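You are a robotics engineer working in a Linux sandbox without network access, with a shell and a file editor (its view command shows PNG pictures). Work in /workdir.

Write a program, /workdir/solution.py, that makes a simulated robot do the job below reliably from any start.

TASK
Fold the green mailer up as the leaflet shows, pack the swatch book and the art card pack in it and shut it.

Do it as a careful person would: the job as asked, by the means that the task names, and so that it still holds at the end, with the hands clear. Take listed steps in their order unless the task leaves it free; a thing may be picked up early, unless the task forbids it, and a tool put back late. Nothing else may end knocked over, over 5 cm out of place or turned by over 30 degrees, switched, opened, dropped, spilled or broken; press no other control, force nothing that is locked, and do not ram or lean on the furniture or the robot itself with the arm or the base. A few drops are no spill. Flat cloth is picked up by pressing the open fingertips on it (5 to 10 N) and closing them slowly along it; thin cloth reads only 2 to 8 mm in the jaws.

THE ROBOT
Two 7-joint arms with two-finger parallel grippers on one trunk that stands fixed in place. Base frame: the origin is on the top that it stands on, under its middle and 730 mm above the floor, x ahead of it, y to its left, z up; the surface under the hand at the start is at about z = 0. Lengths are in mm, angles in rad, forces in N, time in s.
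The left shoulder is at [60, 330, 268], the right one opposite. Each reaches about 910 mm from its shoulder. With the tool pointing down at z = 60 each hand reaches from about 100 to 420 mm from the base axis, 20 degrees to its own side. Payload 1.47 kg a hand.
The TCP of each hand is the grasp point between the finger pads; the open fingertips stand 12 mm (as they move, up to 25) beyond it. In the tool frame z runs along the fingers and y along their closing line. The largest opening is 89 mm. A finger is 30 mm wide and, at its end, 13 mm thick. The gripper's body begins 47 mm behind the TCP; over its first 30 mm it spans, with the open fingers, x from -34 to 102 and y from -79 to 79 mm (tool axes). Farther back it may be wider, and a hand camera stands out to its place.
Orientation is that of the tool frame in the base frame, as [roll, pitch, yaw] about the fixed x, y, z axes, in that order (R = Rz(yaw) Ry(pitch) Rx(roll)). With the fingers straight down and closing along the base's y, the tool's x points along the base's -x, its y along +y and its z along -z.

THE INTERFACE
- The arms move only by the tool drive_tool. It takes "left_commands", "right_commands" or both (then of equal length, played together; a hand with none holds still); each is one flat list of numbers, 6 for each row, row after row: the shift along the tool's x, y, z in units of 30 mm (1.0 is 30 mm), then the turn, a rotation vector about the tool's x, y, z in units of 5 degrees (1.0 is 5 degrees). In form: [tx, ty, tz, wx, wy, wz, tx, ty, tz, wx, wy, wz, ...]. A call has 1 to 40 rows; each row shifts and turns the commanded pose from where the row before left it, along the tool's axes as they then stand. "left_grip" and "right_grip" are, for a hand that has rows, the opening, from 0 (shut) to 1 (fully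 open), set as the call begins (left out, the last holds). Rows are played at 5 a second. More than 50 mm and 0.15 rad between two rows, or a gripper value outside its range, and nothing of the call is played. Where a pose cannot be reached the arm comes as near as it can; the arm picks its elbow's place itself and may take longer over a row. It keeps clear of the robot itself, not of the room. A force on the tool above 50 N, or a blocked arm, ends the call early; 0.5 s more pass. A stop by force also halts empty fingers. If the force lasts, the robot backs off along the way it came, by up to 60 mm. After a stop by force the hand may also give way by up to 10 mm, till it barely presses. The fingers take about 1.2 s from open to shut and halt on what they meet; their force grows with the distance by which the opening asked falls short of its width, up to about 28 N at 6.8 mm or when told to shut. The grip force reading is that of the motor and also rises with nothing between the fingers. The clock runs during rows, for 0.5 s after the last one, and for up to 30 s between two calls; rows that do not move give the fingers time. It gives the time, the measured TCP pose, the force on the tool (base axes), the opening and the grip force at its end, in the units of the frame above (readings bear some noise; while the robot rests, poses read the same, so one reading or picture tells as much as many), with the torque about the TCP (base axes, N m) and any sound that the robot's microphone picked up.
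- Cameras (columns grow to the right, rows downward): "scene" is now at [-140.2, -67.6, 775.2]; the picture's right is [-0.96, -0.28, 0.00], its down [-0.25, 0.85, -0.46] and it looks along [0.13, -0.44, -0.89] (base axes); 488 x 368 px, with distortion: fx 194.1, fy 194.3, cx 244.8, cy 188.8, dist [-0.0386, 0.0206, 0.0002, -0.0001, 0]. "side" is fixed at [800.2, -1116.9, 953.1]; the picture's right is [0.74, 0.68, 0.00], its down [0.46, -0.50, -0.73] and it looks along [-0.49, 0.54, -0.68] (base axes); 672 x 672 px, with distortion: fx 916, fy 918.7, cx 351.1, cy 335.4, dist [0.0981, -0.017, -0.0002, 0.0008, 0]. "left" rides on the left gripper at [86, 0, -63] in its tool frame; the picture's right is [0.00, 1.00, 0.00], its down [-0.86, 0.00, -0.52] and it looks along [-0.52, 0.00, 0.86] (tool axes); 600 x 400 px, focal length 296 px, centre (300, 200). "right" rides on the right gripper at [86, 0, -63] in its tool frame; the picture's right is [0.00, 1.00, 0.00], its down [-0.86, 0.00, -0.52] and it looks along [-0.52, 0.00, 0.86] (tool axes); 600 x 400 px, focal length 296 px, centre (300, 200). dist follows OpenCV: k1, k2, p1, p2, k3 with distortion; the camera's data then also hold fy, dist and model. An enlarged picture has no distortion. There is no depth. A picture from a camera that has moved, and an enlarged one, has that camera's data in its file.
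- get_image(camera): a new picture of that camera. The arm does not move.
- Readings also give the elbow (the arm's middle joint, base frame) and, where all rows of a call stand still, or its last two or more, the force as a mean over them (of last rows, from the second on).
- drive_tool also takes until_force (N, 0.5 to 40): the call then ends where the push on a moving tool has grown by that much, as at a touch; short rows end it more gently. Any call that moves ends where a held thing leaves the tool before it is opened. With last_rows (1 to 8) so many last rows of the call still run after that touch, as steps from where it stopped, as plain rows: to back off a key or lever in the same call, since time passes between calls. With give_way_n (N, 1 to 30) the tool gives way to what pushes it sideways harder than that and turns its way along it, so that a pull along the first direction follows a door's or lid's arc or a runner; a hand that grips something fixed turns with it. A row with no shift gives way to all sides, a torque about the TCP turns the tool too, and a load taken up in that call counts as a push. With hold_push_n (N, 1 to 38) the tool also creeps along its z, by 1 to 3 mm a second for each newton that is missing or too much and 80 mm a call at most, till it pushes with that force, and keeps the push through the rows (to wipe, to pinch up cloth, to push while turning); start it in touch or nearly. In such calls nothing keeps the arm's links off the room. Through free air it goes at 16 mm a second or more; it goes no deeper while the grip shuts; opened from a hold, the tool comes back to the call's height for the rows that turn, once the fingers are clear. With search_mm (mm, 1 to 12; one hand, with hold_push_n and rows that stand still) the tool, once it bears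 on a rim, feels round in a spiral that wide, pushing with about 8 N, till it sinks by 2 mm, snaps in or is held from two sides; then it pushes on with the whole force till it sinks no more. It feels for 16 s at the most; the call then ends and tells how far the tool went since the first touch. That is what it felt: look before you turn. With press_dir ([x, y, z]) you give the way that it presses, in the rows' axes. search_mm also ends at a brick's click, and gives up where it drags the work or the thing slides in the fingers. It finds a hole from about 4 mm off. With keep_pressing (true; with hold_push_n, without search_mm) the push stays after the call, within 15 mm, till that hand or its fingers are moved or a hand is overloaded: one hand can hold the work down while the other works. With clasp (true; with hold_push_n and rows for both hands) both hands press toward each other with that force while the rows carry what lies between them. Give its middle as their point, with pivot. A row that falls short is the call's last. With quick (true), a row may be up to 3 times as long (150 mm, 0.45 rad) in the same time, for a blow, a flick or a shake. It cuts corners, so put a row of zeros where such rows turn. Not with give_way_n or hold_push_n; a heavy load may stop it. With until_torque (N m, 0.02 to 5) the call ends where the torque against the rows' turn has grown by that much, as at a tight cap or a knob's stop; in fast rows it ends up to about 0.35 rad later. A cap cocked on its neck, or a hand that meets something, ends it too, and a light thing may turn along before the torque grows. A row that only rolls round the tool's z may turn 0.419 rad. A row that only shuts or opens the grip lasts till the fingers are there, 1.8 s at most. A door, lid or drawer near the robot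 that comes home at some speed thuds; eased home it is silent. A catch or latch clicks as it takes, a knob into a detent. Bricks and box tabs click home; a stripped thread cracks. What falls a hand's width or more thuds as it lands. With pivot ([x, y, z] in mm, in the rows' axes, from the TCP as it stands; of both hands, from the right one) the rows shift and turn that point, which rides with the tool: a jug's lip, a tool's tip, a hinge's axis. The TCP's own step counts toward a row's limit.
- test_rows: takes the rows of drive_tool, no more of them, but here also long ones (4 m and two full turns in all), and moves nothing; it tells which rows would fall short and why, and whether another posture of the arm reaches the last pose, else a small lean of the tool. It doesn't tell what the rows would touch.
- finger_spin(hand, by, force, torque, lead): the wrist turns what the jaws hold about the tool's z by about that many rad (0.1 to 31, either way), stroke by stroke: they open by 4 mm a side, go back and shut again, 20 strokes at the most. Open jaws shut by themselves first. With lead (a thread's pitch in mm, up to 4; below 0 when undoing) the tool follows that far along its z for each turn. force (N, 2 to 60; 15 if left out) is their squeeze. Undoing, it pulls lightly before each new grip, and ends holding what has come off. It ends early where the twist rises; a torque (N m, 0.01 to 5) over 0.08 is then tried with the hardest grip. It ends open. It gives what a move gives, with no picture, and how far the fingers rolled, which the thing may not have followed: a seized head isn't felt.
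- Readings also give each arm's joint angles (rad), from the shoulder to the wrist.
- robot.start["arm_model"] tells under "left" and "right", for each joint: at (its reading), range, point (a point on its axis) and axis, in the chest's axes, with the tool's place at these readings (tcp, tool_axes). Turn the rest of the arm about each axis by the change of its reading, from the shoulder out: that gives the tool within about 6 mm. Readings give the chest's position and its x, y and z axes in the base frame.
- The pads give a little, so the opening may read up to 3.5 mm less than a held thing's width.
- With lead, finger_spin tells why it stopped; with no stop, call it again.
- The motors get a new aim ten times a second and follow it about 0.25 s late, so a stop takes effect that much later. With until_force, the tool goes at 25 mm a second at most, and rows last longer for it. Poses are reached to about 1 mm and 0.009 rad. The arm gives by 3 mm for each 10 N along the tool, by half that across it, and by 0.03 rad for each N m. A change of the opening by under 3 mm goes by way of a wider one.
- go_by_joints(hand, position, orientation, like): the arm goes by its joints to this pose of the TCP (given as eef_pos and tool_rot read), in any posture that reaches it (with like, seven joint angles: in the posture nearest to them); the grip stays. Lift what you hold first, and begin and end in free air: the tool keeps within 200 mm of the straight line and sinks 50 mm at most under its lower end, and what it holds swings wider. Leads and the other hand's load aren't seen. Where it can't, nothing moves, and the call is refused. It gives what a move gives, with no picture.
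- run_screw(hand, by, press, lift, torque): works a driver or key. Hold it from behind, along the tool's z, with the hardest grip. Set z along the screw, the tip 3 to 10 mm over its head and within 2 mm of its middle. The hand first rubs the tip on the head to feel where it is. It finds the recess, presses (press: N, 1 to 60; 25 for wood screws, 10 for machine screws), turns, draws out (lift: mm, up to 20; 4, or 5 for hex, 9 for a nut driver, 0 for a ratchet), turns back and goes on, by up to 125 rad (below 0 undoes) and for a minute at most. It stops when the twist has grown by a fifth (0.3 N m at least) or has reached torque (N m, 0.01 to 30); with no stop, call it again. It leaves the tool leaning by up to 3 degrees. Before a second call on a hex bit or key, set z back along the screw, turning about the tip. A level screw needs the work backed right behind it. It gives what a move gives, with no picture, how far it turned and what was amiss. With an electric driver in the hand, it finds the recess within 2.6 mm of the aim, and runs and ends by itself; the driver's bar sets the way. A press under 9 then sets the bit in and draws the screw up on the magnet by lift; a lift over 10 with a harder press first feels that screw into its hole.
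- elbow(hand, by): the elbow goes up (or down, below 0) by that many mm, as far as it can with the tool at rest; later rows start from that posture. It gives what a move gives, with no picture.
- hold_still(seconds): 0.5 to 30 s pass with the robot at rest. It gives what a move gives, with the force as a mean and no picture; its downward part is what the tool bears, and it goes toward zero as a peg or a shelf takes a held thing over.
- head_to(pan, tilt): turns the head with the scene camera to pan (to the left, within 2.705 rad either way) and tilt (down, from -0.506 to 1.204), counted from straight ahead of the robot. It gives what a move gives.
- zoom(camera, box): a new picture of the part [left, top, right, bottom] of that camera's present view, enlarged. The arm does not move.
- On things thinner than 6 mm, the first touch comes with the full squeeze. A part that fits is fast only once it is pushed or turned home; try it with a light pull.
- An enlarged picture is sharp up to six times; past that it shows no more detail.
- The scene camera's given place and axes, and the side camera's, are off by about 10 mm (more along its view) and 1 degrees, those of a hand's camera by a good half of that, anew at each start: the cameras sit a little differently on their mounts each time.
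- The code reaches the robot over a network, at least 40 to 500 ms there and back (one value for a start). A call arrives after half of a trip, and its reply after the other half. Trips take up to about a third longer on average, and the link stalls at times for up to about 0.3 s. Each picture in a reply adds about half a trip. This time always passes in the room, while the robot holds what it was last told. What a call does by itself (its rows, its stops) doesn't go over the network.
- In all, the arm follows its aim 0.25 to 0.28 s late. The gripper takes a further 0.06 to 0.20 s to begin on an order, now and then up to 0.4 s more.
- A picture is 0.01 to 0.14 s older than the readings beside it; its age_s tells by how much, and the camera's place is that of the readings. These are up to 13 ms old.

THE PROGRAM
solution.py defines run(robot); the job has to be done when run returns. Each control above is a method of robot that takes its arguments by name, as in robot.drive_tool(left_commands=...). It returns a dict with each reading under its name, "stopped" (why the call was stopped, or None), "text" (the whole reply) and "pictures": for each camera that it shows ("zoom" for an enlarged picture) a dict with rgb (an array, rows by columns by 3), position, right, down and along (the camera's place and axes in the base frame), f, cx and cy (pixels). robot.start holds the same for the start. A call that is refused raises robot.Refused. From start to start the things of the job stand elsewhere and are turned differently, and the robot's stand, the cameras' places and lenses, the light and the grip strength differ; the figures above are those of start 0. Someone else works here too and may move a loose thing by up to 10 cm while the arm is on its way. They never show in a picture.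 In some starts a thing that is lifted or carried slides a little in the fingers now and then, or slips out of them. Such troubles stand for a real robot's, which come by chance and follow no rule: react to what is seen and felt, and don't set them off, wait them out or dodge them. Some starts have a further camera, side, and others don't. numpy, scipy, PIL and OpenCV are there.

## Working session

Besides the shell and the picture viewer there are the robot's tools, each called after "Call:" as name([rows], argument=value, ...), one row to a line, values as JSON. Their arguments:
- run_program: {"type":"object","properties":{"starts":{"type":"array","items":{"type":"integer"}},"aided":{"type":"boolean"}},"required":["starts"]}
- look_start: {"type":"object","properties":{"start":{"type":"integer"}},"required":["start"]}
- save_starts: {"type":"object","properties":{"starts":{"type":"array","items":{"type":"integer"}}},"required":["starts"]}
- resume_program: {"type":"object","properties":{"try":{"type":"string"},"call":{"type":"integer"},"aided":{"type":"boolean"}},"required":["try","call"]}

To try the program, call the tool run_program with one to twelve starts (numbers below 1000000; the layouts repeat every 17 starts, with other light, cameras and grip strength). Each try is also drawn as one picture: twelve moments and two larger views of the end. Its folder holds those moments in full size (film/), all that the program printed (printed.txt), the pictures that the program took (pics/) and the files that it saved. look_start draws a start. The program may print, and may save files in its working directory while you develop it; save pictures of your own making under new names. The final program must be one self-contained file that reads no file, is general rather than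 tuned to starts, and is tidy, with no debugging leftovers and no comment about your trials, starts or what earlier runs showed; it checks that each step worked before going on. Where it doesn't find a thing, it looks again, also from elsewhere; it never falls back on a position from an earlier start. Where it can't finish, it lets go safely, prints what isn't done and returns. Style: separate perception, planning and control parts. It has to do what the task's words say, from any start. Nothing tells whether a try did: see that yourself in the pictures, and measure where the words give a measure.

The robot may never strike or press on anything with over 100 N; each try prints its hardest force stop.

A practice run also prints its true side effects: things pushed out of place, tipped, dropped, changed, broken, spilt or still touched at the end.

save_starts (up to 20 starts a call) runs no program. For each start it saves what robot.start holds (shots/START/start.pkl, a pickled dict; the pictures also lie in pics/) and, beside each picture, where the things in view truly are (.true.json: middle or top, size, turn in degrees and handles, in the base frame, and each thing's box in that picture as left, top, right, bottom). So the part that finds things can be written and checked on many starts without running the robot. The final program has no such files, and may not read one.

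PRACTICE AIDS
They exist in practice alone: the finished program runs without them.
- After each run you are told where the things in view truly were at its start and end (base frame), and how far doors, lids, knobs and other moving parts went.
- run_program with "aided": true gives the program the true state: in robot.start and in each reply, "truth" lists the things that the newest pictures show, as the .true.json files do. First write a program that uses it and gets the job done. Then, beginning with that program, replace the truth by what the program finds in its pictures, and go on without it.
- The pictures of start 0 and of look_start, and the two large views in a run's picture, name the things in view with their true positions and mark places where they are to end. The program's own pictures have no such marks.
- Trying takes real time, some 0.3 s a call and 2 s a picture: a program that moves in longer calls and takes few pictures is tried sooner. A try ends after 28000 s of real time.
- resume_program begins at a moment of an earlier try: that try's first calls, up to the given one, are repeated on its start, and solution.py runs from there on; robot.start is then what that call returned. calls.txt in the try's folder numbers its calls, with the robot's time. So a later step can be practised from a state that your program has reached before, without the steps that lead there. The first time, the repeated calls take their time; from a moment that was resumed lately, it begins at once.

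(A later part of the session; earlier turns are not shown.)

```bash
cd /workdir && cat src/34_layout.py src/44_hands.py src/40_body.py
```

```text
# ======================================================================================
# Planning: where the work is done, and how the things are picked up and put down
# ======================================================================================

MAIN_STATION = (235, 0, 90)
SWING_STATION = (280, -120, 90)
EAR_STATION = (225, 25, 52)
SIDE_STATION = (214, -28, 75)
LID_STATION = (222, -30, 55)
SHUT_STATION = (235, -75, 90)
WORK_CENTRE, WORK_RADIUS = np.array([225.0, 0, 0]), 242
DRAG_SHARE, DRAG_TURN = 0.43, 0.63e-3
DRAG_SPOTS = (0, 45), (0, 0), (0, -55), (0, 120), (0, 190), (70, 45), (-70, 45), (110, 0), (-110, 0), (160, 0), (-160, 0)
LANE, LIFT, BOX_LIFT = 255.0, 30.0, 95.0


def level_gap(points, others):
    return ball_gap(points[None] * [1, 1, 0], 0, others * [1, 1, 0], 0)[0]


def items_gap(frame, other):
    return level_gap(apply(frame, ITEM_POINTS), apply(other, ITEM_POINTS))


def blank_station(frame):
    """Where the flat blank is to lie for its front wall to be raised; it may stay a little askew."""
    return flat_pose(218, 0, 90 + np.clip(wrap(bearing(frame[:3, 0]) - 90), -10, 10))


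def misplacement(frame):
    goal = blank_station(frame)
    askew = abs(wrap(bearing(frame[:3, 0]) - bearing(goal[:3, 0])))
    return np.hypot(norm((frame - goal)[:3, 3]), 2.5 * askew) + 1.8 * askew


def is_at_station(blank):
    return norm(blank.centre - blank_station(blank.frame)[:3, 3]) < 9 and abs(blank.yaw - 90) < 22


def dragged(frame, start, stroke):
    """The poses that the blank passes as a fingertip is drawn over it: it follows by a share and turns."""
    frames = [frame]
    for done in (0.25, 0.75):
        middle = apply(frames[-1], BLANK_MIDDLE)
        spin = DRAG_TURN * np.cross(start + done * stroke - middle, stroke / 2)[2]
        frames.append(moved(turn_about(middle, Z, spin) @ frames[-1], DRAG_SHARE * stroke / 2))
    return frames


def is_on_blank(frame, point):
    x, y, _ = apply(inv(frame), point)
    return any(abs(x) < wide and low < y < high for wide, low, high in ((200, -36, 36), (115, -88, 90), (60, -92, 250)))


def useful_drags(frame):
    """Start, stroke and poses of the drags that bring the blank nearer to its station, the best first."""
    direct = (blank_station(frame) - frame)[:3, 3] / DRAG_SHARE
    lengths = {min(norm(direct), longest) for longest in (100, 160, 230)} | {50, 100, 160}
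    drags = []
    for spot, length, angle in product(DRAG_SPOTS, lengths, range(0, 360, 20)):
        stroke = length * heading(bearing(direct) + angle)
        start = apply(frame, (*spot, CARD)) - (1 - DRAG_SHARE) * stroke / 2
        frames = dragged(frame, start, stroke)
        gain = misplacement(frame) - misplacement(frames[-1])
        if gain > 0.5 and all(is_on_blank(at, start + k / 2 * stroke) for k, at in enumerate(frames)):
            drags.append((gain, start, stroke, frames))
    return [drag[1:] for drag in sorted(drags, key=lambda drag: -drag[0])]


def drag_options(frame, things):
    """Arm, way and the blank's next pose for drags on which the blank keeps clear of things and stands.

    A fingertip that is pushed away from its shoulder digs in, so it is only drawn toward it or round it."""
    def clearance(at):
        points = apply(at, BLANK_POINTS)
        return min(level_gap(points, things) - 15, 398 - points[:, 0].max(), 70 + points[:, 0].min())

    needed = min(0, clearance(frame) - 1)
    for start, stroke, frames in useful_drags(frame):
        line = np.linspace(start, start + stroke, 5) * [1, 1, 0]
        if line[:, 0].max() > 345 or norm(line, axis=1).min() < 110 or min(map(clearance, frames[1:])) < needed:
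            continue
        for arm in sorted(ARM_NAME, key=lambda arm: -arm * line[2, 1]):
            reach = norm(line - shoulder(arm) * [1, 1, 0], axis=1)
            away = bearing(line[2] - shoulder(arm))
            is_drawn = np.diff(reach).max() < 0.2 * norm(stroke) / 4
            for camera in (0, 60, -60) if is_drawn and 205 < reach.min() and reach.max() < 680 else ():
                first, last = (pressing(point, away + camera, away, np.interp(reach.min(), (230, 290), (15, 0)))
                               for point in (start, start + stroke))
                yield arm, [moved(first, 70 * Z), first, last] + lifted_off(arm, last), frames[-1]


def plan_parking(blank, items):
    """The side to start the folding on, and in order the things that have to be moved, each with its spot."""
    seen = np.vstack([blank.points()] + [apply(frame, ITEM_POINTS) for frame in items.values()])
    spots = [flat_pose(LANE, side * y, 0) for side in ARM_NAME
             for y in np.arange(290, np.clip((side * seen[:, 1]).max() - 25, 366, 480), 15)]
    goal, plans = blank_station(blank.frame), []
    low_hands = [station(*SIDE_STATION, side) @ mirrored(whole_way(flap_lift()[0])[-1], side) for side in ARM_NAME]
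    for side in ARM_NAME:
        route = [blank.frame, goal] + [station(*place, side) for place in (SWING_STATION, SIDE_STATION)]
        swept = np.vstack([apply(frame, BLANK_POINTS) for frame in subdivided(route, 25, 0.1)])

        def is_clear(frame, lies_there=False):
            points = apply(frame, ITEM_POINTS)
            needed = np.clip(level_gap(points, blank.points()) - 3, 9, 20) if lies_there else 20
            return (level_gap(points, swept) > needed and level_gap(points, WORK_CENTRE[None]) > WORK_RADIUS + 20
                    and all(block_distance(apply(inv(tool), points), hand_blocks(0)).min() > 7 for tool in low_hands))

        free = [spot for spot in spots if is_clear(spot)]
        choices = {name: [frame] + free if is_clear(frame, True) else free for name, frame in items.items()}
        for first, second in (ITEMS, ITEMS[::-1]):
            for one, other in product(choices[first], choices[second]):
                moves = [(name, spot) for name, spot in ((first, one), (second, other)) if spot is not items[name]]
                if not moves or min(items_gap(one, other), items_gap(one, items[second])) > 21:
                    cost = sum(1000 + norm(spot[:3, 3] - items[name][:3, 3]) + 2 * abs(spot[1, 3]) for name, spot in moves)
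                    plans.append((cost + side * blank.centre[1], side, moves))
    if not plans:
        raise Trouble("there is no room to put the things aside")
    return min(plans, key=lambda plan: plan[0])[1:]


@dataclass
class Grasp:
    """An arm, the end of the thing that its camera is on, its lean toward the camera and across, and its opening."""
    arm: int
    end: float
    lean: float
    across: float
    opening: float

    def holding(self, across=0):
        """The tool's pose in the frame of the thing, which lines up with the pads once it is lifted."""
        axes = turn(Z, self.end) @ turn(X, across) @ hand_axes(0, 0, self.lean)
        return placed(axes, (0, 0, 9), (0, 0, tip_length(ITEM_SIZE[1])))

    def pick(self, frame):
        return frame @ self.holding(self.across)


def low_approach(arm, tool):
    """The way down to a pose on the table; near the shoulder the arm only reaches it from low outside."""
    outside = drawn_out(arm, tool, 262)
    return [moved(outside, 110 * Z), moved(outside, 38 * Z), moved(tool, LIFT * Z), tool]


def carrying_way(pick, put, into_box):
    """From one place on the table to another: low, and along the lane that runs before the robot."""
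    first, last = pick[:3, 3] + LIFT * Z, put[:3, 3] + (BOX_LIFT if into_box else LIFT) * Z
    toward = np.sign(last[1] - first[1])
    corners = [first] + ([np.array([LANE, first[1], first[2]])] if first[0] < LANE - 40 else [])
    if into_box and abs(last[1] - first[1]) > 260:
        corners += [np.array([LANE, last[1] - toward * away, height]) for away, height in ((230, first[2]), (130, last[2]))]
    elif into_box:
        corners = [first] + [np.array([*corner[:2], last[2]]) for corner in corners]
    corners.append(last)
    travelled = np.cumsum([0] + [norm(b - a) for a, b in zip(corners, corners[1:])])
    spin = difference(pick, put)[1] / max(travelled[-1], 1e-6)
    return [pose(pick[:3, :3] @ Rotation.from_rotvec(spin * done).as_matrix(), corner)
            for done, corner in zip(travelled, corners)]


def way_off(arm, put, in_box):
    return [moved(put, 14 * Z), moved(put, 100 * Z)] if in_box else low_approach(arm, put)[2::-1]


def place_in_box(packed):
    """Where a thing goes in the mailer's frame: a finger's width from the side wall and from what is packed."""
    other = next((frame[0, 3] for frame in packed.values()), -34)
    return pose(turn(Z, -90), (-np.sign(other) * np.clip(68 - abs(other), 30, 39), 3.5, CARD))


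def is_in_box(frame):
    """Whether a thing at this pose in the mailer's frame is within the walls."""
    x, y, _ = apply(frame, ITEM_POINTS).T
    return np.abs(x).max() < 80 and np.abs(y).max() < HALF_DEPTH + 3


def lies_well(frame, is_first):
    """Whether a thing in the box leaves room for the wings, the tuck flap and the thing that is to follow."""
    x, y, _ = apply(frame, ITEM_POINTS).T
    return is_in_box(frame) and np.abs(x).max() < 70 and y.min() > -48.5 and (abs(frame[0, 3]) > 28 or not is_first)


def grasps(leans):
    options = [Grasp(*option) for option in product(ARM_NAME, (0, 180), leans, (0, 10, -10), (72, 60))]
    return sorted(options, key=lambda grasp: (-grasp.opening, abs(grasp.lean - leans[0]) + 2 * abs(grasp.across)))


def plan_carrying(frame, goals, into_box, others, quality_of, spoilt):
    """The grasp on a thing and the goal for it that leave the arm most room; spoilt grasps come last.

    The x axis of a goal is where the hand's camera is to point; either end of the thing may be there."""
    best = (-np.inf, None, None)
    for rank, grasp in enumerate(grasps((8, 0, 16) if into_box else (0, 12, -12, 22))):
        arm, pick = grasp.arm, grasp.pick(frame)
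        if best[0] > AMPLE - 12 - 0.4 * rank:
            break
        if min(block_distance(apply(inv(tool), others), hand_blocks(grasp.opening)).min()
               for tool in low_approach(arm, pick)) < (grasp.opening - 56) / 8:
            continue
        for goal in (goal @ flat_pose(0, 0, grasp.end) for goal in goals):
            put = goal @ grasp.holding()
            way = low_approach(arm, pick) + carrying_way(pick, put, into_box) + [put] + way_off(arm, put, into_box)
            handicap = 0.2 * rank + 15 * (grasp in spoilt)
            quality = quality_of(arm, way, best[0] + handicap) - handicap
            if quality > best[0]:
                best = (quality, grasp, goal)
    if best[0] < -25:
        raise Trouble("neither hand can carry it")
    return best[1:]


# ======================================================================================
# Control: the hands
# ======================================================================================

class Hands:
    """Takes the hands to their work and back, and presses and holds with them."""

    def __init__(self, body, sight):
        self.body, self.sight = body, sight
        self.holder, self.grip, self.place, self.wall = None, None, None, None

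    def room(self, arm, way):
        """There is room to the side where the arm stands already or where its work lies."""
        centres, radii = self.body.balls(arm)
        farthest = max(abs(tool[1, 3]) for tool in way)
        width = max(465, (np.abs(centres[:, 1]) + radii).max() + 15, farthest + 150 if farthest > 370 else 0)
        joints = stand_back(-arm)[-1][1] if self.is_crossing(arm, way) else self.body.joints(-arm)
        other_centres, other_radii = all_balls(-arm, joints, self.body.opening(-arm))
        other_centres, other_radii = np.vstack([shoulder(-arm), other_centres]), np.append(0, other_radii)
        other_radii[:len(SHOULDER_BERTH)] = SHOULDER_BERTH
        return Room(other_centres, other_radii, self.sight.obstacles(), width, self.body.opening(arm))

    def is_crossing(self, arm, way):
        """Whether the other arm is perched and will have to stand back for this way."""
        return min(arm * tool[1, 3] for tool in way) < -90 and self.is_at(-arm, perch(-arm))

    def transfer(self, arm, way, barred=()):
        height = max(130, way[0][2, 3] + 15) if len(way) > 1 else 0
        return plan_transfer(arm, self.body.joints(arm), self.body.aim[arm], way, self.room(arm, way), height, barred)

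    def quality(self, arm, way, to_beat):
        """The margin on a way and, unless that is too small already, on getting there."""
        margin = min(way_quality(arm, way, self.room(arm, way)), AMPLE)
        return min(margin, self.transfer(arm, way).margin + 12) if margin > max(to_beat, -30) else margin

    def best_way(self, options):
        """Of options that begin with arm and way, the first that leaves enough room, or else the roomiest."""
        best = (-np.inf, None)
        for rank, option in enumerate(options):
            quality = self.quality(*option[:2], best[0] + 3)
            if quality > best[0] + 3:
                best = (quality, option)
            if best[0] > AMPLE - 12 - 0.1 * rank:
                break
        if best[0] < -10:
            raise Trouble("neither hand has room")
        return best[1]

    def enter(self, arm, way, opening=None):
        """Goes to the first pose of a way, in a posture that suits the whole of it."""
        body, barred = self.body, []
        if self.is_at(arm, stand_back(arm)[-1][0]):
            body.swing(arm, *stand_back(arm)[0])
        for _ in range(5):
            if self.is_crossing(arm, way) or barred and self.is_at(-arm, perch(-arm)):
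                for stage in stand_back(-arm):
                    body.swing(-arm, *stage)
            transfer = self.transfer(arm, way, barred)
            if transfer.margin < 0 and len(way) > 1 and not self.is_at(arm, perch(arm)):
                self.perch(arm)
            elif transfer.margin < -28:
                break
            elif self.make_transfer(arm, transfer, opening):
                return
            else:
                barred.append(transfer.entry[0])
        raise Trouble(f"the {ARM_NAME[arm]} arm has no clear way")

    def approach(self, arm, way, opening=None):
        """Enters a way that leads to the mailer, and makes sure that the mailer is still there."""
        self.enter(arm, way, opening)
        if not self.holder:
            self.sight.confirm()

    def make_transfer(self, arm, transfer, opening):
        """Tells whether the arm found its way."""
        if transfer.exit:
            self.body.move(arm, transfer.exit)
        if not self.body.swing(arm, transfer.entry[0], transfer.joints):
            return False
        if opening is not None or apart(transfer.entry[0], transfer.entry[-1]) > 1:
            self.body.move(arm, transfer.entry[1:], opening=opening)
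        return True

    def is_at(self, arm, tool):
        return apart(self.body.aim[arm], tool) < 10

    def perch(self, arm):
        if not self.is_at(arm, perch(arm)):
            self.enter(arm, [perch(arm)])

    def play(self, arm, strokes):
        for stroke in strokes:
            self.body.move(arm, stroke.way, stroke.step, stroke.opening, stroke.rest)

    def work(self, arm, strokes):
        self.approach(arm, whole_way(strokes), strokes[0].opening)
        self.play(arm, strokes)

    def land(self, arm, tool, force=3, depth=10):
        """Lowers shut fingers onto what should be at a pose. Tells whether they met something."""
        self.body.move(arm, moved(tool, 12 * Z), opening=0, rest=2 + int(self.body.opening(arm) / 14))
        return self.body.touch(arm, -(12 + depth) * Z, force)

    def press(self, arm, tool, force):
        """Presses down at a pose without pulling sideways."""
        body = self.body
        if not self.land(arm, tool, 5):
            raise Trouble("there was nothing to press on")
        inward = unit((shoulder(arm) - tool[:3, 3]) * [1, 1, 0])
        body.shift(arm, force * (0.08 * inward - 0.16 * Z), step=4)
        for _ in range(8):
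            felt = body.force(arm)
            if felt[2] > 0.85 * force:
                return
            body.shift(arm, [*(0.25 * felt[:2]), -np.clip(0.16 * (force - felt[2]), 1, 2.2)], step=4)
        raise Trouble("what was to be pressed gave way")

    def bear_down(self, arm, force, rounds):
        """Goes down in short steps till the push has reached a force."""
        for _ in range(rounds):
            missing = force - self.body.force(arm)[2]
            if missing < 1:
                return
            self.body.shift(arm, -np.clip(missing / 3.5, 1.5, 4) * Z, step=2)

    def lift_off(self, arm, height=80):
        self.body.move(arm, lifted_off(arm, self.body.tool(arm), height), 20)

    def withdraw(self, arm):
        """Lets go of what the fingers may pinch and backs out along them."""
        body = self.body
        if arm == self.holder:
            self.holder = None
        if body.opening(arm) > 1.5:
            body.grip(arm, max(44, body.opening(arm) + 10))
        tool = body.tool(arm)
        with suppress(Trouble):
            body.move(arm, [raised(backed(tool, 30), tool[2, 3]), drawn_out(arm, raised(backed(tool, 75), 100), 270)], 12)

    def take_wall(self, arm, mailer, grip, stations):
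        """Grips the front wall, in a posture from which the arm can carry the mailer to these places."""
        grip, wall = mirrored(grip, -arm), np.clip(mailer.folds["front"] + 9, 75, 88)
        tool = held(mailer.frame, wall, grip)
        way = over_wall(tool, mailer.frame)[::-1] + [tool]
        self.approach(arm, way + stations, 50)
        self.body.move(arm, way, opening=50)
        self.holder, self.grip, self.place, self.wall = arm, grip, mailer.frame, wall
        self.body.grip(arm, 0)
        self.check_hold()

    def check_hold(self):
        if not CARD / 2 < self.body.opening(self.holder) < 3 * CARD:
            raise Trouble("the front wall is not between the fingers")

    def learn_hold(self, frame):
        """Takes over where the held mailer is seen to be, as it may have slid in the fingers."""
        self.check_hold()
        self.place, self.grip = frame, inv(held(frame, self.wall, np.eye(4))) @ self.body.aim[self.holder]

    def carry(self, frame, wall=88):
        self.body.move(self.holder, held(frame, wall, self.grip), 15)
        self.place, self.wall = frame, wall
        self.check_hold()

    def leave_wall(self):
        arm, self.holder = self.holder, None
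        self.body.grip(arm, 44)
        self.body.move(arm, over_wall(self.body.aim[arm], self.place))


# ======================================================================================
# Control: the robot's body
# ======================================================================================

HEAD_TILT = 1.1


class Body:
    """The robot's controls in terms of poses, and its cameras in terms of views."""

    def __init__(self, robot):
        self.robot, self.reading = robot, robot.start
        self.aim = {arm: self.tool(arm) for arm in ARM_NAME}
        self.seats = Seats()
        self.last_look, self.head_pan = {}, None
        self.clicks = 0

    def call(self, control, **arguments):
        try:
            reply = getattr(self.robot, control)(**arguments)
        except self.robot.Refused as refusal:
            raise Trouble(f"{control} was refused: {refusal}") from None
        if "left_eef_pos" in reply:
            self.reading = reply
        self.clicks += sum(line.count("click") for line in reply["text"].splitlines() if line.startswith("heard"))
        return reply

    def read(self, arm, name):
        return np.array(self.reading[f"{ARM_NAME[arm]}_{name}"], float)

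    def tool(self, arm):
        return pose(Rotation.from_euler("xyz", self.read(arm, "tool_rot")).as_matrix(), self.read(arm, "eef_pos"))

    def joints(self, arm):
        return self.read(arm, "joint angles")

    def force(self, arm):
        return self.read(arm, "ft_force")

    def opening(self, arm):
        return float(np.clip(self.read(arm, "width"), 0, FULL_OPENING))

    def rows(self, poses):
        steps = [difference(a, b) for a, b in zip(poses, poses[1:])]
        return [float(n) for a, (shift, spin) in zip(poses, steps)
                for n in (*(shift @ a[:3, :3] / 30), *(np.degrees(spin) / 5))]

    def move(self, arm, way, step=30, opening=None, rest=0, loaded=False, **options):
        """Drives along a way, then rests for some rows. Tells whether a touch that was asked for ended it.

        A pose out of reach is passed over. A load that leaves the fingers ends the move if `loaded`."""
        way = [way] if isinstance(way, np.ndarray) else list(way)
        name = ARM_NAME[arm]
        if opening is not None:
            options[f"{name}_grip"] = float(np.clip(opening / FULL_OPENING, 0, 1))
        ahead = subdivided([self.aim[arm]] + way, step, 0.12)[1:] + way[-1:] * rest
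        whole, first_joints, hindered = [self.aim[arm]] + way, self.joints(arm), False
        for _ in range(6 + len(ahead) // 40):
            part, ahead = ahead[:40], ahead[40:]
            reply = self.call("drive_tool", **{f"{name}_commands": self.rows([self.aim[arm]] + part)}, **options)
            stopped = reply["stopped"] or ""
            if stopped or "short" in reply["text"]:
                done = self.resume_from_stop(arm, part, bool(stopped))
                if "as was asked" in stopped:
                    return True
                if stopped and (loaded or "left the tool" not in stopped):
                    self.give_up(arm, stopped)
                hindered = not stopped or hindered
                ahead = part[done + (not stopped):] + ahead
                if ahead:
                    ahead[:1] = subdivided([self.aim[arm], ahead[0]], step, 0.12)[1:]
                elif apart(self.aim[arm], way[-1]) > 10:
                    raise Trouble(f"the {name} hand fell short")
            else:
                self.aim[arm] = part[-1]
            if not ahead:
                if hindered and np.abs(track(arm, first_joints[None], whole)[0][-1] - self.joints(arm)).max() > 0.8:
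                    self.raise_elbow(arm)
                return False
        raise Trouble(f"the {name} hand was stopped again and again")

    def raise_elbow(self, arm):
        """Brings the elbow back up from where the arm has swung it to get round something."""
        with suppress(Trouble):
            self.call("elbow", hand=ARM_NAME[arm], by=200)

    def give_up(self, arm, stopped):
        if "arm on something" in stopped:
            self.raise_elbow(arm)
        raise Trouble(stopped.split(";")[0])

    def resume_from_stop(self, arm, part, both):
        """After a stop the commanded pose is the measured one. Tells which row had been reached."""
        for each in ARM_NAME if both else [arm]:
            self.aim[each] = self.tool(each)
        return int(np.argmin([apart(self.aim[arm], row) for row in part]))

    def shift(self, arm, by, **options):
        return self.move(arm, moved(self.aim[arm], by), **options)

    def touch(self, arm, by, force):
        return self.shift(arm, by, step=3, until_force=force)

    def grip(self, arm, opening):
        rest = 2 + int(abs(self.opening(arm) - opening) / 14)
        self.move(arm, self.aim[arm], opening=opening, rest=rest)

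    def swing(self, arm, target, joints):
        """Goes to a pose by the joints. Tells whether the arm found a way."""
        try:
            reply = self.call("go_by_joints", hand=ARM_NAME[arm], position=target[:3, 3].tolist(), like=joints.tolist(),
                              orientation=Rotation.from_matrix(target[:3, :3]).as_euler("xyz").tolist())
        except Trouble:
            return False
        self.aim[arm] = self.tool(arm) if reply["stopped"] else target
        if reply["stopped"]:
            self.give_up(arm, reply["stopped"])
        return True

    def balls(self, arm):
        return all_balls(arm, self.joints(arm), self.opening(arm))

    def view(self, camera, picture):
        centres, radii, blocks = [], [], []
        for arm in ARM_NAME:
            arm_centres, arm_radii = arm_balls(arm, self.joints(arm)[None])
            shown = len(arm_radii) - 6 * (camera == ARM_NAME[arm])
            centres += list(arm_centres[0, :shown])
            radii += list(arm_radii[:shown])
            blocks += [apply(self.tool(arm), block_corners(block + np.tile([-2, 2], 3)))
                       for block in hand_blocks(self.opening(arm))]
        for a, b, radius in MAST + [column(1), column(-1)]:
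            line = np.linspace(a, b, int(1.5 * norm(b - a) / radius) + 2)
            centres += list(line)
            radii += [radius] * len(line)
        return View(camera, picture, self.seats, (centres, radii), blocks)

    def carrier(self, camera):
        """The pose of what a camera rides on, the head aside."""
        return next((self.tool(arm) for arm, name in ARM_NAME.items() if name == camera), np.eye(4))

    def look(self, camera):
        view = self.view(camera, self.call("get_image", camera=camera)["pictures"][camera])
        self.last_look[camera] = view, self.carrier(camera)
        return view

    def turn_head(self, pan):
        if pan != self.head_pan:
            self.call("head_to", pan=pan, tilt=HEAD_TILT)
            self.head_pan = pan
            self.last_look.pop("scene", None)

    def zoom(self, camera, point, radius):
        """An enlarged picture of the space round a point."""
        if camera not in self.last_look:
            self.look(camera)
        whole, carrier = self.last_look[camera]
        point = apply(carrier @ inv(self.carrier(camera)), point)
        size = np.array(whole.shape[::-1])
        half = np.minimum(size / size[1] * whole.focal * radius / max(whole.local(point)[2], 1), size / 2)
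        middle = np.clip(whole.project(point), half, size - half)
        box = [int(n) for n in (*(middle - half), *(middle + half))]
        return self.view(camera, self.call("zoom", camera=camera, box=box)["pictures"]["zoom"])
```

```bash
cd /workdir && cat src/42_sight.py dv/aided.py; cat lg; cat dv/x.py
```

```text
# ======================================================================================
# Control: looking
# ======================================================================================

NOWHERE = np.array([[-9e3, 0, 0]])
TABLE_LOW, TABLE_HIGH = (-80, -820), (420, 820)
CALIBRATION_REACHES = (24, 16, 12, 8, 6, 4, 3, 3)


class Sight:
    """Takes the pictures and keeps what is known of the mailer and the things."""

    def __init__(self, body):
        self.body = body
        self.mailer, self.items, self.packed = None, {}, {}
        self.missing = {"mailer", *ITEMS}
        self.changed, self.loose = set(), set()

    def item_points(self, but=None):
        return np.vstack([NOWHERE] + [apply(frame, ITEM_POINTS) for name, frame in self.items.items() if name != but])

    def obstacles(self, but=None):
        """Points on all that lies on the table."""
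        return np.vstack([self.item_points(but), self.mailer.points() if self.mailer else NOWHERE])

    def covers(self):
        frames = [*self.items.values(), *(self.mailer.frame @ frame for frame in self.packed.values())]
        return [apply(frame, 1.1 * ITEM_POINTS) for frame in frames]

    def head_zoom(self, point, radius):
        self.body.turn_head(0.0 if abs(point[1]) < 230 else 0.9 * np.sign(point[1]))
        return self.body.zoom("scene", np.asarray(point, float), radius)

    def views_of(self, point, radius):
        """Enlarged pictures of a place from the head and from the hands that wait above it."""
        cameras = [name for arm, name in ARM_NAME.items() if self.body.tool(arm)[2, 3] > 300]
        return [self.head_zoom(point, radius)] + [self.body.zoom(camera, point, radius) for camera in cameras]

    def table_views(self):
        return ([self.head_zoom((160, y, 0), 330) for y in (480, -480, 0)]
                + [self.body.look(camera) for camera in ARM_NAME.values()])

    def find_missing(self, views):
        if "mailer" in self.missing:
            blank, share = find_blank(views)
            if share > 0.6 and self.calibrate(views, blank):
                self.missing.remove("mailer")
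        for name in self.missing & set(ITEMS):
            frame = find_item(views, name, TABLE_LOW, TABLE_HIGH, self.mailer)
            if frame is not None:
                self.items[name] = frame
                self.missing.remove(name)

    # ---- the mailer ------------------------------------------------------------------

    def calibrate(self, views, blank):
        """Learns from views of the flat blank where it lies and how the cameras sit. Tells whether they agree."""
        seats = self.body.seats
        before = seats.values, seats.knowledge
        fit = MailerFit(views, blank, [15, 15, 5] + [0.01] * len(FOLDS), self.covers())
        fit.refine(CALIBRATION_REACHES, calibrating=True)
        if fit.support > 0.8:
            self.mailer = fit.mailer
        else:
            seats.values, seats.knowledge = before
        return fit.support > 0.8

    def expect(self, folds, frame=None):
        self.mailer = Mailer(self.mailer.frame if frame is None else frame, {**self.mailer.folds, **folds})
        self.changed |= set(folds)
        self.loose |= set(folds)

    def settle(self, folds):
        """These folds are held at these angles from now on."""
        self.mailer = self.mailer.folded(folds)
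        self.loose -= set(folds)

    def fold_doubt(self, fold, drift):
        if fold in self.changed:
            return max(15, min(drift, 30))
        return (8 if fold == "back" else 3) if fold in self.loose else 0.3

    def mailer_views(self, drift=0):
        points = self.mailer.points()
        middle = (points.min(0) + points.max(0)) / 2
        return self.views_of(middle, 0.9 * norm(points - middle, axis=1).max() + 25 + drift / 2)

    def fit_mailer(self, views, drift):
        doubts = {fold: self.fold_doubt(fold, drift) for fold in FOLDS}
        fit = MailerFit(views, self.mailer, [drift, drift, drift / 2, *doubts.values()], self.covers())
        for longest in (drift / 2, 6)[:1 + (drift > 30 and bool(self.loose))]:
            if drift > 6:
                fit.slide(longest)
            for fold in FOLDS:
                if doubts[fold] > 3:
                    fit.scan(fold)
            fit.refine()
        return fit

    def observe(self, drift):
        """Finds the mailer's place and folds, within `drift` of what is expected or else farther off."""
        fit = self.fit_mailer(self.mailer_views(drift), drift)
        if fit.support < 0.68:
            fit = max(fit, self.fit_mailer(self.mailer_views(100), 100), key=lambda each: each.support)
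        if fit.support < 0.45:
            raise Trouble("the mailer does not look as expected")
        self.mailer, self.changed = fit.mailer, set()

    def follow(self, folds, drift):
        """Takes over how far the mailer has slid while a hand is at work on it, if enough of it shows."""
        self.expect(folds)
        fit = self.fit_mailer(self.mailer_views(drift), drift)
        if fit.support > 0.6:
            self.mailer = fit.mailer

    def confirm(self):
        """A last look before a hand goes down: is the mailer still where it was?"""
        fit = MailerFit(self.mailer_views(), self.mailer, [30, 30, 15] + [1] * len(FOLDS), self.covers())
        fit.slide(32)
        if apart(fit.mailer.frame, self.mailer.frame) > 18:
            self.mailer = fit.mailer
            raise Trouble("the mailer has been moved")

    # ---- the things ------------------------------------------------------------------

    def look_at_item(self, name, arm):
        """Updates a thing's place from a hand above it; it has to be about where it was."""
        view, known = self.body.look(ARM_NAME[arm]), self.items[name]
        frame, likeness = fit_item([view], name, known, LYING, self.mailer)
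        if likeness < LIKENESS and (likeness < 0.6 or apart(frame, known) > 12):
            frame = find_item([view], name, known[:2, 3] - 120, known[:2, 3] + 120, self.mailer)
        if frame is None:
            self.missing.add(name)
            raise Trouble(f"the {name} is not where it was")
        self.items[name] = frame
        if apart(frame, known) > 35:
            raise Trouble(f"the {name} has been moved")

    def look_at_held(self, name, arm, holding):
        """The tool's pose in the frame of the held thing, which may have slid between the pads."""
        nominal, views = self.body.tool(arm) @ inv(holding), [self.body.look(ARM_NAME[arm])]
        frame, likeness = fit_item(views, name, nominal, HELD, None)
        if likeness < LIKENESS:
            frame, likeness = max((frame, likeness), fit_item(views, name, nominal, SLID, None), key=lambda fit: fit[1])
        slide = apply(inv(nominal) @ frame, ITEM_SIZE[2] / 2 * Z) - ITEM_SIZE[2] / 2 * Z
        beyond_doubt = (slide - np.clip(slide, -3, 3)) * [1, 0, 1]
        return holding if likeness < 0.65 else moved(holding, -beyond_doubt)

    def look_in_box(self, name):
        """Checks that a thing lies flat within the walls, and gives its pose in the mailer's frame."""
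        box = self.mailer.frame
        frame, likeness = fit_item(self.views_of(box[:3, 3], 110), name, self.items[name], LYING, self.mailer)
        self.items[name] = frame
        if likeness < 0.68 or not is_in_box(inv(box) @ frame):
            self.missing.add(name)
            raise Trouble(f"the {name} does not lie in the box")
        return inv(box) @ frame


import pickle, time, base64
TN={'front wall':'front','back wall':'back','lid':'lid','tuck flap':'tuck'}
for _a,_n in(('right','left'),('left','right')):
    TN.update({_a+' front ear':'front ear '+_n,_a+' back ear':'back ear '+_n,_a+' lid wing':'wing '+_n,_a+' outer wall':'outer '+_n,_a+' wall top':'top '+_n,_a+' inner wall':'inner '+_n})
def true_frame(tr):
    m=tr['green mailer']; a0=np.radians(m['yaw']); A=[(0,0)];B=[m['centre'][:2]]
    for n,l in {'front wall':(0,-54),'back wall':(0,54),'left outer wall':(-88.3,0),'right outer wall':(88.3,0)}.items():
        if n in tr: A.append(l);B.append(tr[n]['pivot'][:2])
    for s,n in((-1,'left'),(1,'right')):
        if all(abs(tr.get(n+k,{'now':9})['now'])<3 for k in(' outer wall',' wall top',' inner wall')):
            A+=[(s*186.05,0),(s*156.1,0),(s*149.3,0)];B+=[tr[n+' inner wall']['centre'][:2],tr[n+' inner wall']['pivot'][:2],tr[n+' wall top']['pivot'][:2]]
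    A=np.array(A,float);B=np.array(B,float); a,bb=A-A.mean(0),B-B.mean(0); k=2500
    th=np.degrees(np.arctan2((a[:,0]*bb[:,1]-a[:,1]*bb[:,0]).sum()+k*np.sin(a0),(a*bb).sum()+k*np.cos(a0)))
    return flat_pose(*(B.mean(0)-turn(Z,th)[:2,:2]@A.mean(0)),th)
def short(n): return ''.join(w[0] for w in n.split()) if ' ' in n else n[:2]
def show(m): return f"({m.centre[0]:.0f},{m.centre[1]:.0f},{m.yaw:.0f}) "+' '.join(f"{short(n)}{a:.0f}" for n,a in m.folds.items() if abs(a)>2)
class Rec:
    """wraps the robot: counts calls, keeps truth and pictures"""
    def __init__(s,robot):
        s.r=robot; s.last=s.start=robot.start; s.Refused=robot.Refused; s.n=0; s.truth={}; s.fresh={}; s.V=[]; s.log=[]; s.hard=0; s.step=''; s.T={}
    def __getattr__(s,name):
        def f(**kw):
            s.n+=1; t0=time.time(); old=s.last; rep=getattr(s.r,name)(**kw); s.last=rep if 'left_eef_pos' in rep else old; s.T[name]=s.T.get(name,0)+time.time()-t0
            if rep.get('pictures') and 'truth' in rep:
                t=rep['truth']; t=t['things'] if isinstance(t,dict) else t
                t={x['name'].replace('green mailer ',''):x for x in t}; s.truth.update(t); s.fresh.update(t)
            if name in('drive_tool','go_by_joints','elbow'):
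                s.hard=max(s.hard,*(norm(rep[a+'_ft_force']) for a in('left','right')))
                a='left' if 'left_commands' in kw or kw.get('hand')=='left' else 'right'
                arm=1 if a=='left' else -1; q=np.array(rep[a+'_joint angles']); c,r=arm_balls(arm,q[None]); wide=(abs(c[0,:,1])+r).max(); note=f'WIDE{wide:.0f}' if wide>458 and abs(rep[a+'_eef_pos'][1])<370 else ''
                if name=='drive_tool' and not rep['stopped']:
                    q0=np.array(old[a+'_joint angles'])[None]; ax,tc=kinematics(arm,q0)[:2]; way=[pose(ax[0],tc[0])]
                    for row in np.reshape(kw[a+'_commands'],(-1,6)): way.append(way[-1]@small_motion(row*[30,30,30,5,5,5]))
                    dev=abs(track(arm,q0,way)[0][-1][0]-q).max()
                    if dev>.3: note+=f' DEV{dev:.1f}'
                if note: note+=str(q.round(1).tolist())
                s.log.append(f"{s.n} {note} {s.step[:14]} {name[:5]} {a[0]} p{np.round(rep[a+'_eef_pos']).astype(int).tolist()} w{rep[a+'_width']:.0f} F{np.round(rep['left_ft_force']).astype(int).tolist()}{np.round(rep['right_ft_force']).astype(int).tolist()} {(rep['stopped'] or '')[:60]} {' '.join(l for l in rep['text'].splitlines() if l.startswith('heard') or 'short' in l)[:150]}")
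            return rep
        return f
def true_item(t): return flat_pose(*t['centre'][:2],t['yaw'])
def true_mailer(tr): return Mailer(true_frame(tr),{TN[n]:t['now'] for n,t in tr.items() if n in TN})
def off(a,b): d=inv(a)@b; return f"{d[0,3]:.1f},{d[1,3]:.1f},{bearing(d[:3,0]):.1f}"
def recording(robot):
    R=Rec(robot); p=Packer(R); b=p.body; sg=p.sight; raw=b.view; R.events=[]; R.support=0
    def view(camera,picture):
        pic=dict(picture); pic['rgb']=cv2.imencode('.png',np.asarray(pic['rgb'],np.uint8))[1]
        R.V.append(dict(camera=camera,picture=pic,reading={k:v for k,v in b.reading.items() if k not in('pictures','text','truth')},call=R.n)); v=raw(camera,picture); v.index=len(R.V)-1; return v
    b.view=view
    fm=sg.fit_mailer
    def fit_mailer(v,d):
        f=fm(v,d); R.support=f"{R.support or ''} s{f.support:.2f}"; return f
    sg.fit_mailer=fit_mailer
    def wrapped(kind):
        f=getattr(sg,kind)
        def g(*a):
            k=len(R.V); given=a and isinstance(a[0],list); R.support=0; t0=time.time()
            if not given: R.fresh={}
            e=dict(kind=kind,step=R.step,holder=p.hands.holder,call=R.n,guess=sg.mailer and (sg.mailer.frame,dict(sg.mailer.folds)),changed=set(sg.changed),loose=set(sg.loose),items=dict(sg.items),packed=dict(sg.packed),seats=b.seats.values.copy(),args=() if given else a)
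            r=None; err=''
            try: r=f(*a); return r
            except Trouble as t: err='!!'; raise
            finally:
                e.update(views=[v.index for v in a[0]] if given else list(range(k,len(R.V))),truth=dict(R.truth),fresh=list(R.fresh),result=sg.mailer and (sg.mailer.frame,dict(sg.mailer.folds))); R.events.append(e)
                tr=R.truth if given else {n:R.truth[n] for n in R.fresh}; txt=''
                if kind in('observe','calibrate','confirm','follow') and sg.mailer:
                    txt=f"{R.support or ''} "
                    if 'green mailer' in tr:
                        tm=true_mailer(tr); R.true=tm
                        txt+=off(tm.frame,sg.mailer.frame)+' '+' '.join(f"{short(n)}{x:.0f}{sg.mailer.folds[n]-x:+.0f}" for n,x in tm.folds.items() if abs(sg.mailer.folds[n]-x)>4 and kind in('observe','follow'))
                    else: txt+=show(sg.mailer)
                for n in(ITEMS if kind=='find_missing' else a[:1] if kind.startswith('look') else()):
                    fr=b.tool(a[1])@inv(r) if kind=='look_at_held' and r is not None else sg.mailer.frame@sg.packed[n] if n in sg.packed else sg.items.get(n)
                    txt+=f" {n[:3]} "+('none' if fr is None or(n in sg.missing and kind!='look_at_held') else off(true_item(tr[n]),fr) if n in tr else str(fr[:3,3].round()))
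                R.log.append(f"-- e{len(R.events)-1} {kind} {txt} {err} {time.time()-t0:.0f}s")
        setattr(sg,kind,g)
    for kind in('follow','observe','calibrate','confirm','find_missing','look_at_item','look_at_held','look_in_box'): wrapped(kind)
    R.true=None
    return R,p
def get_state(p):
    sg,h,b=p.sight,p.hands,p.body
    return dict(m=sg.mailer and (sg.mailer.frame,sg.mailer.folds),p={k:v for k,v in vars(p).items() if k not in('body','sight','hands','spoilt') and not callable(v)},h=(h.holder,h.grip,h.place,h.wall),aim=b.aim,seats=vars(b.seats),pan=b.head_pan,
        extra={k:v for k,v in vars(sg).items() if k not in('body','mailer') and not callable(v)})
def set_state(p,s):
    sg,h,b=p.sight,p.hands,p.body
    sg.mailer=s['m'] and Mailer(*s['m']); vars(p).update(s['p']); h.holder,h.grip,h.place,h.wall=s['h']; vars(b.seats).update(s['seats']); b.head_pan=s['pan']; vars(sg).update(s['extra'])
    for a in(1,-1):
        if norm((b.aim[a]-s['aim'][a])[:3,3])<4: b.aim[a]=s['aim'][a]
CAMS=('scene',); WATCH=''
def trace(R,p):
    R.fresh={}
    for c in CAMS: R.get_image(camera=c)
    R.log[-1]+=' | '+' '.join(f"{short(TN[n])}{t['now']:.0f}" for n,t in sorted(R.fresh.items()) if n in TN and abs(t['now'])>2 and(not WATCH or short(TN[n]) in WATCH.split()))
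_print=print
def print(*a): _print(*[str(x)[:130] for x in a])
TRACE=(); RESUME=None; TRIES=3; STOP='zz'; RECOVER=False
def run(robot):
    R,p=recording(robot); t0=time.time(); states=[]; first=0
    move=p.body.move
    def traced(*a,**k):
        r=move(*a,**k)
        if any(t in R.step for t in TRACE): trace(R,p)
        return r
    p.body.move=traced
    if RESUME: first,R.n,st=pickle.loads(base64.b64decode(RESUME)); set_state(p,st)
    real=p.steps; recover=p.recover
    def recovering(folds):
        try: recover(folds)
        except Trouble as e: R.log.append('== recover TROUBLE '+str(e)[:90]); raise
    p.recover=recovering
    def steps():
        for k,(name,f,folds) in enumerate(real()):
            if k<first: continue
            def g(k=k,name=name,f=f):
                states.append(pickle.dumps((k,R.n,get_state(p)))); R.step=name; R.hard=0; n0=R.n; err=''; i=len(states)-1
                try: f()
                except Trouble as e:
                    err='TROUBLE '+str(e)[:90]; k0=len(R.V); R.fresh={}
                    if p.mailer:
                        for c in('scene','left','right'): p.body.zoom(c,p.mailer.centre+30*Z,220)
                    if 'green mailer' in R.fresh: R.true=true_mailer(R.fresh)
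                    err+=f' v{k0}'; raise
                finally: R.log.append(f"== s{i} @{n0} {name[:22]} F{R.hard:.0f} {show(R.true or p.mailer) if p.mailer else ''} {err}")
            yield name,g,folds
            if name.startswith(STOP): return
    p.steps=steps
    try: do_job(p); p.let_go()
    except Exception:
        import traceback; open('crash.txt','w').write(traceback.format_exc()); print('CRASH',traceback.format_exc().splitlines()[-1][:100])
    finally:
        open('log.txt','w').write('\n'.join(R.log)+'\n'); print(f'{time.time()-t0:.0f}s {R.n} calls cpu {time.process_time():.0f}')
        for i in range(0,len(R.V),60): pickle.dump(R.V[i:i+60],open(f'views{i//60:02}.pkl','wb'))
        pickle.dump(dict(events=R.events,states=states),open('rec.pkl','wb'))
for d in $(ls -d runs/$1*); do echo $d; grep "^==" $d/log.txt | cut -c4-${2:-200}; done
TRACE=('roll','ears','stand'); WATCH='ol tl il or tr ir ba bel ber li'
```

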